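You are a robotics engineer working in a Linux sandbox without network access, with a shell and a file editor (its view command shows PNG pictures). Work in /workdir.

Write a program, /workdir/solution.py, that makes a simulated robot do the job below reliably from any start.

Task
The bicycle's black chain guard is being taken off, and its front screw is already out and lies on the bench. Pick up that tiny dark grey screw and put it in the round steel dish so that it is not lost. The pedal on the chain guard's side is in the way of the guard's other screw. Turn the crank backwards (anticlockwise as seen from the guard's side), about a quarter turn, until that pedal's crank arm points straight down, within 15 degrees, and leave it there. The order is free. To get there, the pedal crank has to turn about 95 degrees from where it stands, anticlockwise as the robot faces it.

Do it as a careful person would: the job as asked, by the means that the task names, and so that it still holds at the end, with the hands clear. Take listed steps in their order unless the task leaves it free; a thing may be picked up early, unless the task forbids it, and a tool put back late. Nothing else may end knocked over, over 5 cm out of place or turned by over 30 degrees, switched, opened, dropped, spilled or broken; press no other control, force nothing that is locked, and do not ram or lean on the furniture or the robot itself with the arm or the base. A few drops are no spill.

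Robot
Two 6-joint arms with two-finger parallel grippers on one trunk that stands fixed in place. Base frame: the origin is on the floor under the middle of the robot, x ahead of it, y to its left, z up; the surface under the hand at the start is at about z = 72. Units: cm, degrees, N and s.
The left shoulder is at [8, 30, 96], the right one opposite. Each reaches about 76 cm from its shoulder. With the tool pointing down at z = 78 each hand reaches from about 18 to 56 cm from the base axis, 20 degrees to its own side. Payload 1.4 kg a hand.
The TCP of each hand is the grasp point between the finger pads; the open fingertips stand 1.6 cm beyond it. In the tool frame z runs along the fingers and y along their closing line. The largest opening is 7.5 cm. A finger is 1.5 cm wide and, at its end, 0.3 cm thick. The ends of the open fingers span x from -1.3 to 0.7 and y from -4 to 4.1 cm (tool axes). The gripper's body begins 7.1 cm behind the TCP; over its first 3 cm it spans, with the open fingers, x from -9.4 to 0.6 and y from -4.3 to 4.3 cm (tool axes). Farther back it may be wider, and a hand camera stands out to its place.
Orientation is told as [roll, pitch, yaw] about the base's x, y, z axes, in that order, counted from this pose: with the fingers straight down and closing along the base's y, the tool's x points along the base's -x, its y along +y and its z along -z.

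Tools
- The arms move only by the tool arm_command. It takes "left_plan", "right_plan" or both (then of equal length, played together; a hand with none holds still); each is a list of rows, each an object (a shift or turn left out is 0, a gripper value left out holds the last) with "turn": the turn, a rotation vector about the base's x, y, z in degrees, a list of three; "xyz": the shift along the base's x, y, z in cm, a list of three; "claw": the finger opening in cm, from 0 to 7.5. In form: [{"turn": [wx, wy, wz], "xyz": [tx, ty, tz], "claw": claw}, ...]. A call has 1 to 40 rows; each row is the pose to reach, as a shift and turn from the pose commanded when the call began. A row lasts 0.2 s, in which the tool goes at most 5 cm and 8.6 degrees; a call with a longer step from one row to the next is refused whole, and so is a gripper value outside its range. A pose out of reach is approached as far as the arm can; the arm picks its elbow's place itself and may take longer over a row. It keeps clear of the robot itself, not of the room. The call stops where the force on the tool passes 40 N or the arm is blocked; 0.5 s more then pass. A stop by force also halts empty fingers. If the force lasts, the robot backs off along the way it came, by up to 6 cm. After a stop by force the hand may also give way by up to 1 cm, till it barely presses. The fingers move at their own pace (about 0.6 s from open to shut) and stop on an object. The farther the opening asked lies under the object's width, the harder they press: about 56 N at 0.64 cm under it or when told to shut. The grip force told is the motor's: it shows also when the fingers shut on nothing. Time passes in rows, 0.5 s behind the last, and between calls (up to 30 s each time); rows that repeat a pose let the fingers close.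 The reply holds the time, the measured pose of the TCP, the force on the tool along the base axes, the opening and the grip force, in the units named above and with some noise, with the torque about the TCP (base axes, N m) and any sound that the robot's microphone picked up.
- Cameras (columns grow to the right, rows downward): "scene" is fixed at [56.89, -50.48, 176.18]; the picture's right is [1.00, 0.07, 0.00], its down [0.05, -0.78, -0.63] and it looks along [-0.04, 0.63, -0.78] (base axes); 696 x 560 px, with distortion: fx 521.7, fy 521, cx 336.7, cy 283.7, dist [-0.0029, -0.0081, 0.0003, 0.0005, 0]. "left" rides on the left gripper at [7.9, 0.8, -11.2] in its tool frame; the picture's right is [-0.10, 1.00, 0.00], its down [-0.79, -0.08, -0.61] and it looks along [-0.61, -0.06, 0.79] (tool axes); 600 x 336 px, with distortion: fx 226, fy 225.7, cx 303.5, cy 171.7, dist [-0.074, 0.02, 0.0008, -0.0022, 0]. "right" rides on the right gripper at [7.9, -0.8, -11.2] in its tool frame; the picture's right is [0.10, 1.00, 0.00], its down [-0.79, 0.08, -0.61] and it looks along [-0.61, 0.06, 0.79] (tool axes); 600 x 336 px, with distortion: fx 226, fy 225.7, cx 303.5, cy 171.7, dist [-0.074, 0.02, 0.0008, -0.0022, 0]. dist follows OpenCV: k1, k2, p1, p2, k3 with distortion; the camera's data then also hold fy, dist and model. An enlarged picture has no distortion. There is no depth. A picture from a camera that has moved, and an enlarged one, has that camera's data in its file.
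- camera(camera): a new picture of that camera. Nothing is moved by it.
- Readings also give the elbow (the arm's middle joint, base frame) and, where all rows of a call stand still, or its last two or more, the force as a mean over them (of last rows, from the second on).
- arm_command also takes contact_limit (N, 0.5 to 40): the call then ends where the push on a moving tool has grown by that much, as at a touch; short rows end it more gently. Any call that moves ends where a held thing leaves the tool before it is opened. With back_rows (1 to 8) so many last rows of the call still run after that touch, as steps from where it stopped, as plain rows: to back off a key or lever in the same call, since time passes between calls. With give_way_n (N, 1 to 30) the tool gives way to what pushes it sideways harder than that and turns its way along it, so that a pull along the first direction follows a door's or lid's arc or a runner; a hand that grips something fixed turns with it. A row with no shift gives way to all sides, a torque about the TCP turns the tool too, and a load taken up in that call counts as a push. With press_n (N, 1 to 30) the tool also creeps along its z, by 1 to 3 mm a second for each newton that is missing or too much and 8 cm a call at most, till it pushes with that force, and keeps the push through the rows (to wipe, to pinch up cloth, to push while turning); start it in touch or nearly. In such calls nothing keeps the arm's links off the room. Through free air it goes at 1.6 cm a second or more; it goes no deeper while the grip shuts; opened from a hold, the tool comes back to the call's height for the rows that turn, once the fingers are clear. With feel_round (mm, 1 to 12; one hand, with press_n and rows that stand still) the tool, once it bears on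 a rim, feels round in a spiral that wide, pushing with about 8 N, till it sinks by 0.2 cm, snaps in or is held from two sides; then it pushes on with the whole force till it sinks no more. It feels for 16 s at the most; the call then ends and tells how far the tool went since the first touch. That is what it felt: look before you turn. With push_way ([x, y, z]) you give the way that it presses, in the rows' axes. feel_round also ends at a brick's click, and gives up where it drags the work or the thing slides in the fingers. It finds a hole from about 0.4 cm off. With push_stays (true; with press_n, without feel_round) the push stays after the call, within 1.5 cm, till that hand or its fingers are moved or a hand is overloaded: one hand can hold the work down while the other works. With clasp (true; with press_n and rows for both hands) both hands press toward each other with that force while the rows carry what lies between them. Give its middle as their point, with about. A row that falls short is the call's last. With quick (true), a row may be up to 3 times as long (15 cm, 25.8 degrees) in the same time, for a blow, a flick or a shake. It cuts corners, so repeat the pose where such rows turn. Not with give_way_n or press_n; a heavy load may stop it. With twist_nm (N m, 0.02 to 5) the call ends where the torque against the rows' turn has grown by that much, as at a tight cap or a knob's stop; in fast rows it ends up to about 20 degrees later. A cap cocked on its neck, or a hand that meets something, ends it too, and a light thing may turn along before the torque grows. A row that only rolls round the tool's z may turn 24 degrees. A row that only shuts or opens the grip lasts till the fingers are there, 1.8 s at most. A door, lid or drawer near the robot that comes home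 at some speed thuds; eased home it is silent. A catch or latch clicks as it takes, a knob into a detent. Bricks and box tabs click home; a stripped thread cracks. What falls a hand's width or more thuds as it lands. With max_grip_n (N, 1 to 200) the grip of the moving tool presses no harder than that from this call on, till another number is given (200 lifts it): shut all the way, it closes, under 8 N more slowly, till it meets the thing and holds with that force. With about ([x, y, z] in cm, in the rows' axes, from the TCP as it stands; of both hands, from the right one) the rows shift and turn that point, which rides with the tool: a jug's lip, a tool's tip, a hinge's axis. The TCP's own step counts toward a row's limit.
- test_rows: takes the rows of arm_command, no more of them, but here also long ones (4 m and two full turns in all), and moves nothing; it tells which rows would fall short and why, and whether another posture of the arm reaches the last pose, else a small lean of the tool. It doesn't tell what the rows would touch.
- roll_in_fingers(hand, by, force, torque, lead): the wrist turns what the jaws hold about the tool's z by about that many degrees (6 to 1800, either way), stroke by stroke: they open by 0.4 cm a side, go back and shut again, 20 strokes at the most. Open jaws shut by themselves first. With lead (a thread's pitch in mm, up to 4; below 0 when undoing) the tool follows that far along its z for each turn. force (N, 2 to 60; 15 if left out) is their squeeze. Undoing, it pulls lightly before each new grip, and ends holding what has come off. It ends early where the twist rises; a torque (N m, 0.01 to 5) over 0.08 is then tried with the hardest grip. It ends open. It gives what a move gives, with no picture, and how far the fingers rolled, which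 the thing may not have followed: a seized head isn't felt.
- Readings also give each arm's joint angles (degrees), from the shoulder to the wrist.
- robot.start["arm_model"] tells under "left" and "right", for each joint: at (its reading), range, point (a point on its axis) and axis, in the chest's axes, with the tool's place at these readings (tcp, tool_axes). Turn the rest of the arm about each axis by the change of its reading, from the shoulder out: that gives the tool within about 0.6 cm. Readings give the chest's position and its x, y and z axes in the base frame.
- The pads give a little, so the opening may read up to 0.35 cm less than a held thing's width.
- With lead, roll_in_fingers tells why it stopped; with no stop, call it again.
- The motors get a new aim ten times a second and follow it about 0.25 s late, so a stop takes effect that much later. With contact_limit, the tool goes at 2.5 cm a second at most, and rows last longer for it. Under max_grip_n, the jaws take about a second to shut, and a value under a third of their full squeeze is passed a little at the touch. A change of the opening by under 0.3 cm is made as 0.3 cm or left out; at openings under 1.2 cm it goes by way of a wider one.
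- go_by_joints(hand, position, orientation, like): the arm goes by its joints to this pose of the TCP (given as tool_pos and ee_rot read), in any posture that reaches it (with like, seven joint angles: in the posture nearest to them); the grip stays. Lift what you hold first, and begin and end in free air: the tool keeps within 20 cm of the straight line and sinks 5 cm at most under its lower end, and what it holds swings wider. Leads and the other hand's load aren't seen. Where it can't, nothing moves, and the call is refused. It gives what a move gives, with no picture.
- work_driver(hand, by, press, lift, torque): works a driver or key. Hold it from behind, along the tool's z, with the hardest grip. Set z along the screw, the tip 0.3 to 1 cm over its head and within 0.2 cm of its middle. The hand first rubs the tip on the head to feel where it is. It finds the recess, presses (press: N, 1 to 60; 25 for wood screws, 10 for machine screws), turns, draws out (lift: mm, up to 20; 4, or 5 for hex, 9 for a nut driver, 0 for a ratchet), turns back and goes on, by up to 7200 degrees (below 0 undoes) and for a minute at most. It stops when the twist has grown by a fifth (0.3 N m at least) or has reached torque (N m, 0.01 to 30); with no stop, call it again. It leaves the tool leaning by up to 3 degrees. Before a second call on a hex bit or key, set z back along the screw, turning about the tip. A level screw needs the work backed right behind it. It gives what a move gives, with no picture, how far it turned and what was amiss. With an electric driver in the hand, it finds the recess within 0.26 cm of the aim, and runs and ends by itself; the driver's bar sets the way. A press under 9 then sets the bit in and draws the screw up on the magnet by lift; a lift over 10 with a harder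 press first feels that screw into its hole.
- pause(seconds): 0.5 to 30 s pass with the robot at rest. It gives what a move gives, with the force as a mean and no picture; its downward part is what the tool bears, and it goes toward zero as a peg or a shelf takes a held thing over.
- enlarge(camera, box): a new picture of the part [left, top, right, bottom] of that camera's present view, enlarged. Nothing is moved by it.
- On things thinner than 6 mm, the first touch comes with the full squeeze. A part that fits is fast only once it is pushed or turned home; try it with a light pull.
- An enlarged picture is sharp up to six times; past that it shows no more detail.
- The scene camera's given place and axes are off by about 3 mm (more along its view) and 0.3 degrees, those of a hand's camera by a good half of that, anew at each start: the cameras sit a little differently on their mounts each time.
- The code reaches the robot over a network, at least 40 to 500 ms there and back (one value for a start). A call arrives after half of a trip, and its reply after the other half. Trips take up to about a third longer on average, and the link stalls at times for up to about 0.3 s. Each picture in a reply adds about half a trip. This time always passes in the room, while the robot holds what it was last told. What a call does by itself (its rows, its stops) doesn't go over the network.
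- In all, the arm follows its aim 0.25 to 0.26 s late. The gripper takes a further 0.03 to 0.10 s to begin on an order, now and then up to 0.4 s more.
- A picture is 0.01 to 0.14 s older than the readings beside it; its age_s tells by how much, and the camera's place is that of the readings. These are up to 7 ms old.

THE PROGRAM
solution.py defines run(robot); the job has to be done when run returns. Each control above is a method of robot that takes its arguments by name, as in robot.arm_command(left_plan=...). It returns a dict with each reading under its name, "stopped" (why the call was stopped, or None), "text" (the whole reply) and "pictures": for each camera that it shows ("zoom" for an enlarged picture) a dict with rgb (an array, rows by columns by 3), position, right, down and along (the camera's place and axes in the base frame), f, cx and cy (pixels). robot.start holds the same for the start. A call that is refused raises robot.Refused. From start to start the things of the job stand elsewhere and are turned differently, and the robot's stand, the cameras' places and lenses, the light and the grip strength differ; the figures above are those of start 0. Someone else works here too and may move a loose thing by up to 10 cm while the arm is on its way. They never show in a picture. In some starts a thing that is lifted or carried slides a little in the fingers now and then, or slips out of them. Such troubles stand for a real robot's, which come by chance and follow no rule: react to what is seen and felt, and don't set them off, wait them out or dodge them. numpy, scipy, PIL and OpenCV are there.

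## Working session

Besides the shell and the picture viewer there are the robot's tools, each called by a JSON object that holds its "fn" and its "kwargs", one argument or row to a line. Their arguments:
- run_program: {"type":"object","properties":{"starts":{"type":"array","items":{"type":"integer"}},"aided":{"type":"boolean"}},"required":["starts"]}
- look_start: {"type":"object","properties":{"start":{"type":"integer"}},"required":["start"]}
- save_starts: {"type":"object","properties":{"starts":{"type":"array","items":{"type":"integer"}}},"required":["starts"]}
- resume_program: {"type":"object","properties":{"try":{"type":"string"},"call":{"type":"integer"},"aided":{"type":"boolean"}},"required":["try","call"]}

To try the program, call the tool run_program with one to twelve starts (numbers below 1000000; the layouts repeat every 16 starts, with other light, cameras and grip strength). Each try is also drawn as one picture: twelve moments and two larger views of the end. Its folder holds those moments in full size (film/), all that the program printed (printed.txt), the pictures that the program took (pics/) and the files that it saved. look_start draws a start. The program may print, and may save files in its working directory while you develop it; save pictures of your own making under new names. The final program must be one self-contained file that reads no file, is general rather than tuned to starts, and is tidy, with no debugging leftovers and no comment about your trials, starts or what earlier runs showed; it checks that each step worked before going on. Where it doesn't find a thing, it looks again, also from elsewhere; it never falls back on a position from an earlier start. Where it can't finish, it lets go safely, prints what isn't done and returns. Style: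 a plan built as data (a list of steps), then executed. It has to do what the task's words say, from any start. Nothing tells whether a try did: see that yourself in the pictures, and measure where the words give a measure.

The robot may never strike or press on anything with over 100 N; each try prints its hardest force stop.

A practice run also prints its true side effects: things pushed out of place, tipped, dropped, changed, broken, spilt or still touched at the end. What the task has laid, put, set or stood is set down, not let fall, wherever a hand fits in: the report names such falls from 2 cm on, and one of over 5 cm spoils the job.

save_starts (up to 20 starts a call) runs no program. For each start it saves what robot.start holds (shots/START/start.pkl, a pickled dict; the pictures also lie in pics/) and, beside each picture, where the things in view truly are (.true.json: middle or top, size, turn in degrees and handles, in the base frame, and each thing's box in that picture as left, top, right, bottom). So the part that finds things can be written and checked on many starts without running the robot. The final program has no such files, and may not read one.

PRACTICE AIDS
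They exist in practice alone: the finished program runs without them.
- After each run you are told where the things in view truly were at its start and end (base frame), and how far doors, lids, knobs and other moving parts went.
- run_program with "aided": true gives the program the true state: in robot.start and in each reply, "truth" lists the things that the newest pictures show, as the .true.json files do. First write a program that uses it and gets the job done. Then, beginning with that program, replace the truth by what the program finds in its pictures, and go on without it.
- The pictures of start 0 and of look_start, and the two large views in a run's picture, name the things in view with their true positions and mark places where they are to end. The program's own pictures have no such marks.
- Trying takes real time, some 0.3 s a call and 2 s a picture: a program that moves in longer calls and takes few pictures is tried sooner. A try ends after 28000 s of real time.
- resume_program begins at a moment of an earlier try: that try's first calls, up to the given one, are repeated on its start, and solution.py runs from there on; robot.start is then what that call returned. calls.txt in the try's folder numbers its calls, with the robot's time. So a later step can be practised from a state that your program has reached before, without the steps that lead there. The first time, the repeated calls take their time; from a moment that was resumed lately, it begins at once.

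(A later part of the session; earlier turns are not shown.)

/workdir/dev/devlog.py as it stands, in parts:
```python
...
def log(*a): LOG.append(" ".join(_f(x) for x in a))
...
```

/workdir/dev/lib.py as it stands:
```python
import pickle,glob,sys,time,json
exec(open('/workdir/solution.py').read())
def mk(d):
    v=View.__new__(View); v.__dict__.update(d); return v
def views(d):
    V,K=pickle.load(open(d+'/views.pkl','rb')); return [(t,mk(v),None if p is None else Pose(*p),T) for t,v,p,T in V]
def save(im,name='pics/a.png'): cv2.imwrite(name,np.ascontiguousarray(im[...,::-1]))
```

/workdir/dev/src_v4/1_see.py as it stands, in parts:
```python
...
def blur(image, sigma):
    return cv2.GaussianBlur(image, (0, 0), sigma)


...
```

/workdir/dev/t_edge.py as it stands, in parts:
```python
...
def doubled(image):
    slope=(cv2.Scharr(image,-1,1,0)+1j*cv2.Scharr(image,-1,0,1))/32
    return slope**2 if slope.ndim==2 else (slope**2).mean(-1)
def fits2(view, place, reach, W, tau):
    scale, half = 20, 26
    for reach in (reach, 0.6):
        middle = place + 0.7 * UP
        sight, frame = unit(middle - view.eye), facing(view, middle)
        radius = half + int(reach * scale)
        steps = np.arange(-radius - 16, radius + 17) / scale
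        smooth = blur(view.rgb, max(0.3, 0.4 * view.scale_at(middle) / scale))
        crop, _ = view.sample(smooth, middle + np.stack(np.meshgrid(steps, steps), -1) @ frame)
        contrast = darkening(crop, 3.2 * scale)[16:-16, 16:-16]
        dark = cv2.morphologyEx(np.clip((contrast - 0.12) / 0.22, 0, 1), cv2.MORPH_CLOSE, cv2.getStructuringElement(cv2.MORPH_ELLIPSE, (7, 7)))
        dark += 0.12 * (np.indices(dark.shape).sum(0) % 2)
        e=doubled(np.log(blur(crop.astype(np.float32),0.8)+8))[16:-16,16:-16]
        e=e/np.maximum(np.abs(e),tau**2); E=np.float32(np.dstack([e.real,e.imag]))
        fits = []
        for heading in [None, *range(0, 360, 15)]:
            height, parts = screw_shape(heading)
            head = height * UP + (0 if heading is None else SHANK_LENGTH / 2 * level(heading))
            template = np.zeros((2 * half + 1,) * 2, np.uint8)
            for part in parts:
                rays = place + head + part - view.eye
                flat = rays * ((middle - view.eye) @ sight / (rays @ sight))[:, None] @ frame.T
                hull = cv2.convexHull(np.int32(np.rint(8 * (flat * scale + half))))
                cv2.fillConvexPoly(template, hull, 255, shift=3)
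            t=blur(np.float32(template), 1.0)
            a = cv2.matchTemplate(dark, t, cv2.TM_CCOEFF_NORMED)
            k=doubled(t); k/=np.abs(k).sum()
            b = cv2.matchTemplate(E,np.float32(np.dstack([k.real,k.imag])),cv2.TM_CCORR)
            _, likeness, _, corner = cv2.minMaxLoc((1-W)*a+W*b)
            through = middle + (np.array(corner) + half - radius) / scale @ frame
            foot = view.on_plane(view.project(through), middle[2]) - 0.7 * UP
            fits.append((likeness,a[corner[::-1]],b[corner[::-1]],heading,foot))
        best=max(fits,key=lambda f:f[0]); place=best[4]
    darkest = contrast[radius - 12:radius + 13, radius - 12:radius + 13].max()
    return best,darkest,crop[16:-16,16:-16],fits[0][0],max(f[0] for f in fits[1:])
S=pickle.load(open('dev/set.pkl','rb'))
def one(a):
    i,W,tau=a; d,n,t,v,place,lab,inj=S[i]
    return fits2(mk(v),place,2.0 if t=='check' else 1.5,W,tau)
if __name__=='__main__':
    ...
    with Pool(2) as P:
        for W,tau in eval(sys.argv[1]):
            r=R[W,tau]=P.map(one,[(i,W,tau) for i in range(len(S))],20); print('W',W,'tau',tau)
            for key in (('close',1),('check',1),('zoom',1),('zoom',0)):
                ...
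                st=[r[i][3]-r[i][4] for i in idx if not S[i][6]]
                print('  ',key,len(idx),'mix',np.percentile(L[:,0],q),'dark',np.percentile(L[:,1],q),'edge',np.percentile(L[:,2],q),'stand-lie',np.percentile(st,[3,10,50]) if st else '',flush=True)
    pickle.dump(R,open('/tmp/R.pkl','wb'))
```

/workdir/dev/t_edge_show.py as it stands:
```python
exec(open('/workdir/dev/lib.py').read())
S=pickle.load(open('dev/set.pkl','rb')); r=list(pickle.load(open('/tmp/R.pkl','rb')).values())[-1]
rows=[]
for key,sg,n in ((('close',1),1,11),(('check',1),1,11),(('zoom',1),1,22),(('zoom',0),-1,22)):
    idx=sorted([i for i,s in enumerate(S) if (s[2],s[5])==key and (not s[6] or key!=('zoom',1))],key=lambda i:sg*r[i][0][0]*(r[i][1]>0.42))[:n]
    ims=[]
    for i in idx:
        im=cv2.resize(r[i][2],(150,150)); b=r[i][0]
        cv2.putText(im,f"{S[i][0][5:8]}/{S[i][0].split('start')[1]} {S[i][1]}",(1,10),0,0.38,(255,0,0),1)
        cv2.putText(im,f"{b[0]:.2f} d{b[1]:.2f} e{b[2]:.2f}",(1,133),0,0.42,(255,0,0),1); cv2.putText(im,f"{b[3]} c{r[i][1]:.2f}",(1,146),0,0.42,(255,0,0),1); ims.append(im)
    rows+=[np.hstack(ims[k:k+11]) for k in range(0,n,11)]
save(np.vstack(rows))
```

View /workdir/pics/a.png

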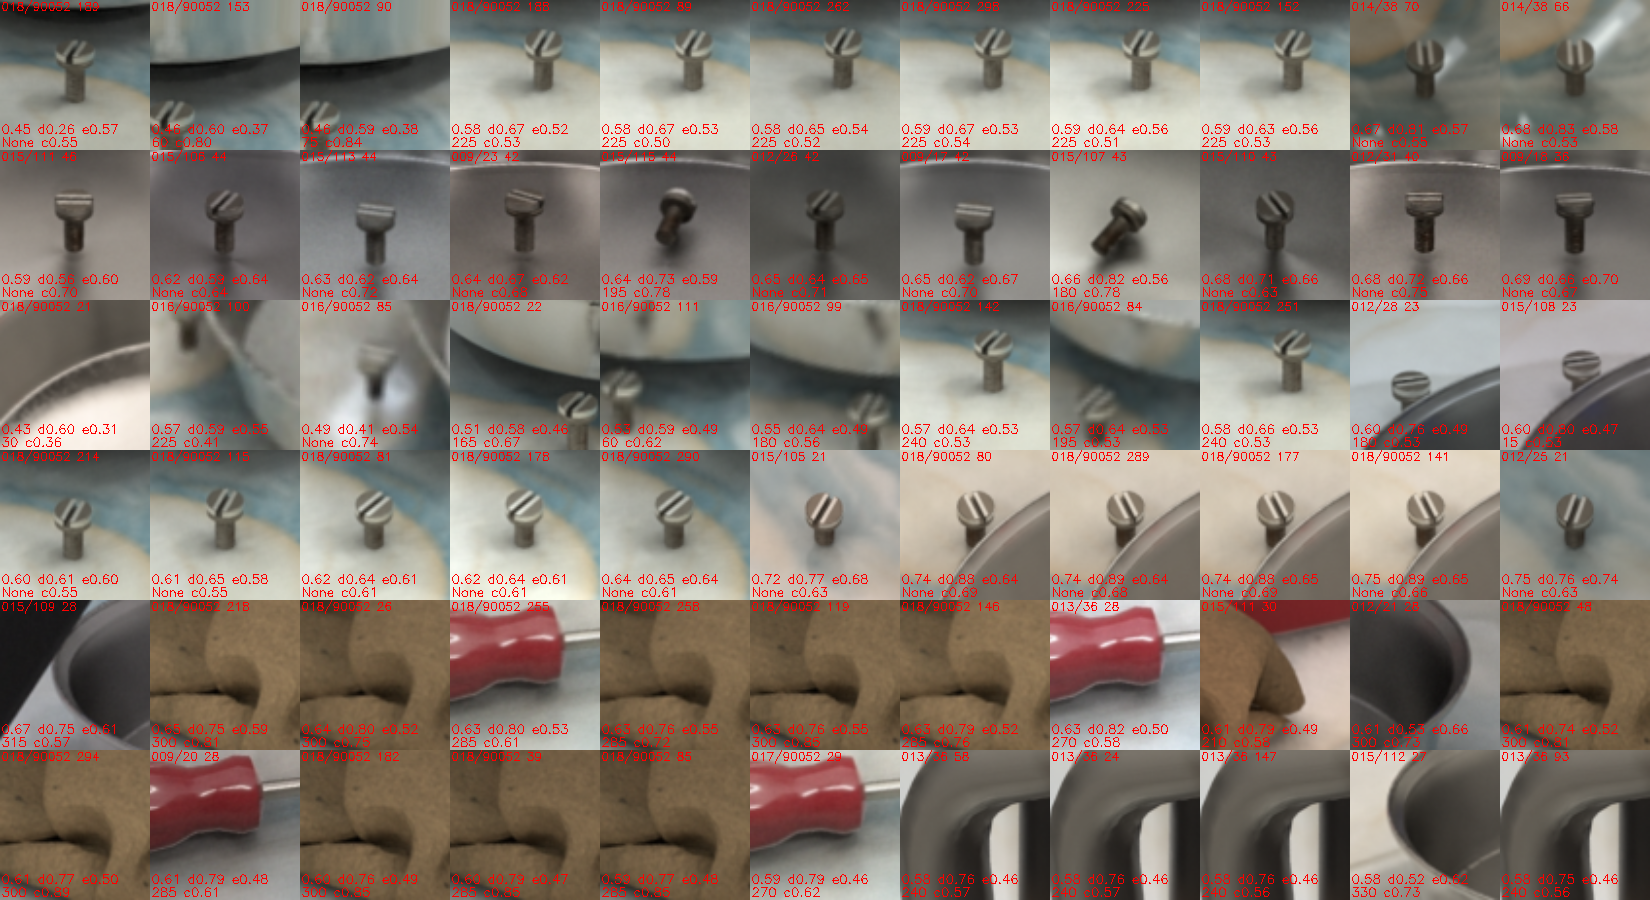

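```bash
cd /workdir; python3 - <<'EOF'
s=open('dev/t_edge.py').read()
s=s.replace("def fits2(view, place, reach, W, tau):","def disc(n): return cv2.getStructuringElement(cv2.MORPH_ELLIPSE,(n,n))\ndef fits2(view, place, reach, W, tau, lo=None, hi=None, k=9, hat=0):")
s=s.replace("""        dark += 0.12 * (np.indices(dark.shape).sum(0) % 2)
        e=doubled(np.log(blur(crop.astype(np.float32),0.8)+8))[16:-16,16:-16]
""","""        e=doubled(np.log(blur(crop.astype(np.float32),0.8)+8))[16:-16,16:-16]
        if hat:
            dark=cv2.morphologyEx(dark,cv2.MORPH_TOPHAT,disc(hat))
        if lo:
            busy=np.float32(np.clip((np.sqrt(np.abs(e))-lo)/(hi-lo),0,1))
            busy=cv2.erode(cv2.morphologyEx(busy,cv2.MORPH_CLOSE,disc(k)),disc(5))
            dark=np.maximum(dark,busy)
        show=np.uint8(np.dstack([dark*255]*3))
        dark += 0.12 * (np.indices(dark.shape).sum(0) % 2)
""").replace("for heading in [None, *range(0, 360, 15)]:","for heading in [None, *range(0, 360, 15)]:").replace("k=doubled(t); k/=np.abs(k).sum()","kk=doubled(t); kk/=np.abs(kk).sum()").replace("[k.real,k.imag]","[kk.real,kk.imag]")
s=s.replace("return best,darkest,crop[16:-16,16:-16],","return best,darkest,np.vstack([crop[16:-16,16:-16],show]),")
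s=s.replace("i,W,tau=a;","i,par=a;").replace("1.5,W,tau)","1.5,*par)").replace("for W,tau in eval","for par in eval").replace("R[W,tau]=P.map(one,[(i,W,tau) for","R[par]=P.map(one,[(i,par) for").replace("print('W',W,'tau',tau)","print(par)")
open('dev/t_edge.py','w').write(s)
s=open('dev/t_edge_show.py').read().replace("(150,150)","(150,300)").replace(",1,22),",",1,11),").replace("-1,22)","-1,11)")
open('dev/t_edge_show.py','w').write(s)
EOF
python3 dev/t_edge.py "[(0.4,0.03,0.02,0.05,7),(0.4,0.03,0.015,0.04,11),(0.4,0.03,0.02,0.05,11)]"; python3 dev/t_edge_show.py
```

```text
(0.4, 0.03, 0.02, 0.05, 7)
   ('close', 1) 90 mix [0.53 0.6  0.67 0.87 0.91] dark [0.52 0.64 0.73 0.92 0.94] edge [0.49 0.55 0.57 0.81 0.88] stand-lie [-0.01 -0.01  0.05]
   ('check', 1) 23 mix [0.64 0.65 0.66 0.74 0.79] dark [0.68 0.7  0.71 0.76 0.86] edge [0.56 0.56 0.58 0.69 0.79] stand-lie 
   ('zoom', 1) 111 mix [0.   0.52 0.62 0.87 0.92] dark [0.   0.47 0.59 0.9  0.94] edge [0.   0.47 0.62 0.83 0.89] stand-lie [-0.05  0.01  0.12]
   ('zoom', 0) 266 mix [0.   0.56 0.57 0.64 0.67] dark [0.   0.68 0.71 0.74 0.78] edge [0.   0.44 0.47 0.54 0.65] stand-lie [-0.37 -0.33 -0.2 ]
(0.4, 0.03, 0.015, 0.04, 11)
   ('close', 1) 90 mix [0.   0.48 0.54 0.83 0.9 ] dark [0.   0.43 0.52 0.84 0.92] edge [0.   0.54 0.57 0.81 0.88] stand-lie [-0.01 -0.    0.05]
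   ('check', 1) 23 mix [0.62 0.62 0.64 0.72 0.79] dark [0.64 0.64 0.65 0.72 0.83] edge [0.56 0.56 0.58 0.69 0.79] stand-lie 
   ('zoom', 1) 111 mix [0.   0.49 0.58 0.83 0.89] dark [0.   0.41 0.57 0.83 0.91] edge [0.   0.51 0.62 0.83 0.89] stand-lie [-0.08  0.01  0.11]
   ('zoom', 0) 266 mix [0.   0.52 0.55 0.55 0.58] dark [0.   0.6  0.64 0.69 0.74] edge [0.   0.47 0.55 0.62 0.64] stand-lie [-0.34 -0.29 -0.17]
(0.4, 0.03, 0.02, 0.05, 11)
   ('close', 1) 90 mix [0.   0.51 0.6  0.86 0.91] dark [0.   0.47 0.63 0.9  0.94] edge [0.   0.54 0.57 0.81 0.88] stand-lie [-0.01 -0.    0.05]
   ('check', 1) 23 mix [0.63 0.64 0.66 0.74 0.79] dark [0.66 0.67 0.69 0.76 0.85] edge [0.56 0.56 0.58 0.69 0.79] stand-lie 
   ('zoom', 1) 111 mix [0.   0.52 0.61 0.86 0.91] dark [0.   0.46 0.59 0.9  0.94] edge [0.   0.5  0.62 0.83 0.89] stand-lie [-0.07  0.01  0.11]
   ('zoom', 0) 266 mix [0.   0.55 0.57 0.59 0.61] dark [0.   0.65 0.67 0.71 0.73] edge [0.   0.44 0.52 0.61 0.66] stand-lie [-0.35 -0.32 -0.18]
```

View /workdir/pics/a.png

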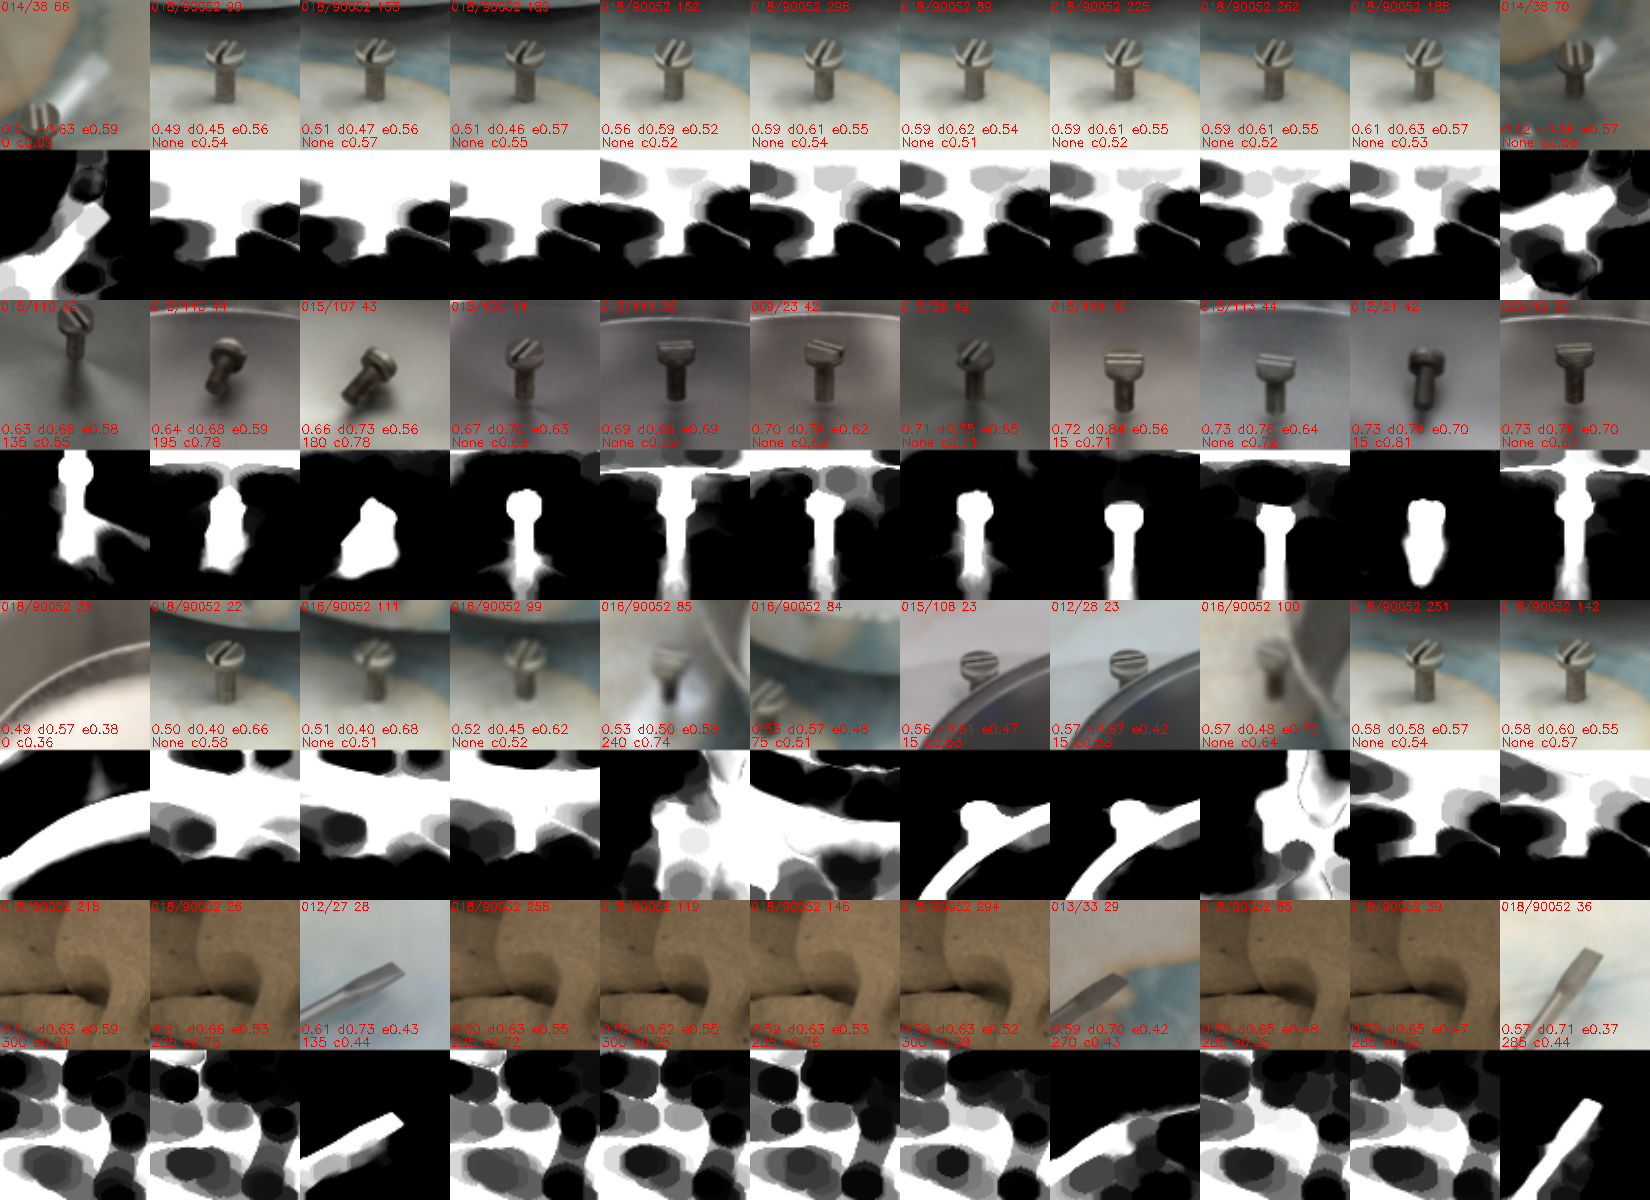

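```bash
cd /workdir; python3 - <<'EOF'
s=open('dev/t_edge.py').read()
s=s.replace("k=9, hat=0):","k=9, hat=0, dog=0, er=5):")
s=s.replace("""            busy=np.float32(np.clip((np.sqrt(np.abs(e))-lo)/(hi-lo),0,1))
""","""            m=np.sqrt(np.abs(e))
            if dog:
                g=np.log(crop.mean(-1,dtype=np.float32)+8); m=np.abs(blur(g,0.7)-blur(g,dog))[16:-16,16:-16]
            busy=np.float32(np.clip((m-lo)/(hi-lo),0,1))
""").replace("disc(5))","disc(er))")
s=s.replace("flush=True)","flush=True)\n            hard=[i for i,s in enumerate(S) if s[0][5:8]=='018' and s[2]=='close']; print('   hard',np.array([r[i][0][0] for i in hard]),[r[i][0][3] for i in hard],np.array([np.linalg.norm(r[i][0][4]-[52.35,2.9,72]) for i in hard]))")
open('dev/t_edge.py','w').write(s)
EOF
python3 dev/t_edge.py "[(0.4,0.03,0.04,0.08,9,0,0,3),(0.4,0.03,0.03,0.06,7,0,0,3),(0.4,0.03,0.02,0.05,7,0,2,5),(0.4,0.03,0.03,0.07,9,0,2,3),(0.4,0.03,0.03,0.07,9,25,2,3)]" | cut -c1-190; python3 dev/t_edge_show.py
```

```text
(0.4, 0.03, 0.04, 0.08, 9, 0, 0, 3)
   ('close', 1) 90 mix [0.57 0.65 0.72 0.88 0.92] dark [0.57 0.71 0.83 0.93 0.95] edge [0.52 0.54 0.57 0.81 0.88] stand-lie [-0.01 -0.    0.06]
   ('check', 1) 23 mix [0.64 0.66 0.72 0.78 0.82] dark [0.67 0.72 0.78 0.84 0.88] edge [0.56 0.56 0.59 0.69 0.79] stand-lie 
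   ('zoom', 1) 111 mix [0.   0.53 0.62 0.88 0.93] dark [0.   0.51 0.61 0.92 0.95] edge [0.   0.45 0.61 0.83 0.9 ] stand-lie [-0.08  0.01  0.12]
   ('zoom', 0) 266 mix [0.   0.56 0.58 0.66 0.69] dark [0.   0.69 0.73 0.78 0.81] edge [0.   0.43 0.47 0.52 0.66] stand-lie [-0.39 -0.34 -0.18]
   hard [0.71 0.7  0.73 0.71 0.72 0.72 0.57 0.58 0.57] [None, None, None, None, None, None, None, None, None] [0.15 0.15 0.14 0.13 0.14 0.15 0.13 0.11 0.2 ]
(0.4, 0.03, 0.03, 0.06, 7, 0, 0, 3)
   ('close', 1) 90 mix [0.54 0.61 0.68 0.88 0.91] dark [0.53 0.65 0.77 0.92 0.95] edge [0.52 0.54 0.57 0.81 0.88] stand-lie [-0.01 -0.    0.06]
   ('check', 1) 23 mix [0.64 0.64 0.71 0.76 0.81] dark [0.69 0.7  0.75 0.81 0.86] edge [0.56 0.56 0.58 0.69 0.79] stand-lie 
   ('zoom', 1) 111 mix [0.   0.53 0.65 0.88 0.92] dark [0.   0.47 0.65 0.91 0.95] edge [0.   0.48 0.62 0.83 0.9 ] stand-lie [-0.03  0.02  0.12]
   ('zoom', 0) 266 mix [0.   0.56 0.58 0.64 0.67] dark [0.   0.69 0.71 0.73 0.78] edge [0.   0.43 0.47 0.54 0.66] stand-lie [-0.37 -0.33 -0.2 ]
   hard [0.68 0.66 0.69 0.67 0.67 0.68 0.54 0.55 0.55] [None, None, None, None, None, None, None, None, None] [0.15 0.14 0.14 0.13 0.14 0.15 0.13 0.11 0.2 ]
(0.4, 0.03, 0.02, 0.05, 7, 0, 2, 5)
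   ('close', 1) 90 mix [0.56 0.67 0.74 0.88 0.92] dark [0.56 0.75 0.85 0.93 0.96] edge [0.52 0.55 0.57 0.81 0.88] stand-lie [-0.01 -0.    0.06]
   ('check', 1) 23 mix [0.65 0.67 0.72 0.78 0.82] dark [0.76 0.77 0.78 0.82 0.86] edge [0.38 0.5  0.59 0.69 0.78] stand-lie 
   ('zoom', 1) 111 mix [0.   0.54 0.66 0.88 0.93] dark [0.   0.56 0.66 0.93 0.95] edge [0.   0.45 0.61 0.83 0.9 ] stand-lie [-0.23  0.02  0.11]
   ('zoom', 0) 266 mix [0.   0.57 0.59 0.61 0.64] dark [0.   0.7  0.72 0.74 0.79] edge [0.   0.44 0.46 0.52 0.67] stand-lie [-0.36 -0.32 -0.16]
   hard [0.71 0.71 0.74 0.72 0.72 0.72 0.56 0.57 0.56] [None, None, None, None, None, None, None, None, None] [0.15 0.15 0.14 0.13 0.14 0.15 0.13 0.11 0.2 ]
(0.4, 0.03, 0.03, 0.07, 9, 0, 2, 3)
   ('close', 1) 90 mix [0.57 0.67 0.75 0.87 0.91] dark [0.57 0.7  0.84 0.92 0.94] edge [0.52 0.55 0.57 0.81 0.88] stand-lie [-0.01  0.    0.06]
   ('check', 1) 23 mix [0.65 0.66 0.72 0.77 0.81] dark [0.74 0.75 0.79 0.82 0.86] edge [0.38 0.5  0.59 0.69 0.78] stand-lie 
   ('zoom', 1) 111 mix [0.   0.53 0.65 0.88 0.92] dark [0.   0.47 0.65 0.92 0.94] edge [0.   0.48 0.61 0.83 0.9 ] stand-lie [-0.21  0.01  0.11]
   ('zoom', 0) 266 mix [0.11 0.58 0.6  0.62 0.66] dark [0.14 0.72 0.75 0.8  0.84] edge [0.06 0.42 0.46 0.52 0.67] stand-lie [-0.36 -0.32 -0.14]
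   hard [0.72 0.72 0.74 0.72 0.73 0.73 0.57 0.58 0.57] [None, None, None, None, None, None, None, None, None] [0.15 0.15 0.14 0.13 0.14 0.15 0.13 0.11 0.2 ]
(0.4, 0.03, 0.03, 0.07, 9, 25, 2, 3)
   ('close', 1) 90 mix [0.65 0.74 0.76 0.87 0.91] dark [0.7  0.81 0.88 0.92 0.94] edge [0.52 0.55 0.57 0.81 0.88] stand-lie [-0.01  0.    0.05]
   ('check', 1) 23 mix [0.65 0.66 0.72 0.77 0.81] dark [0.74 0.75 0.79 0.82 0.86] edge [0.38 0.5  0.59 0.69 0.78] stand-lie 
   ('zoom', 1) 111 mix [0.   0.56 0.65 0.88 0.92] dark [0.   0.51 0.65 0.92 0.94] edge [0.   0.47 0.62 0.83 0.9 ] stand-lie [-0.05  0.01  0.1 ]
   ('zoom', 0) 266 mix [0.   0.58 0.6  0.62 0.66] dark [0.   0.72 0.75 0.8  0.84] edge [0.   0.4  0.45 0.48 0.6 ] stand-lie [-0.36 -0.33 -0.16]
   hard [0.74 0.74 0.76 0.75 0.74 0.75 0.65 0.76 0.71] [None, None, None, None, None, None, None, None, None] [0.15 0.15 0.14 0.13 0.14 0.15 0.22 0.11 0.2 ]
```

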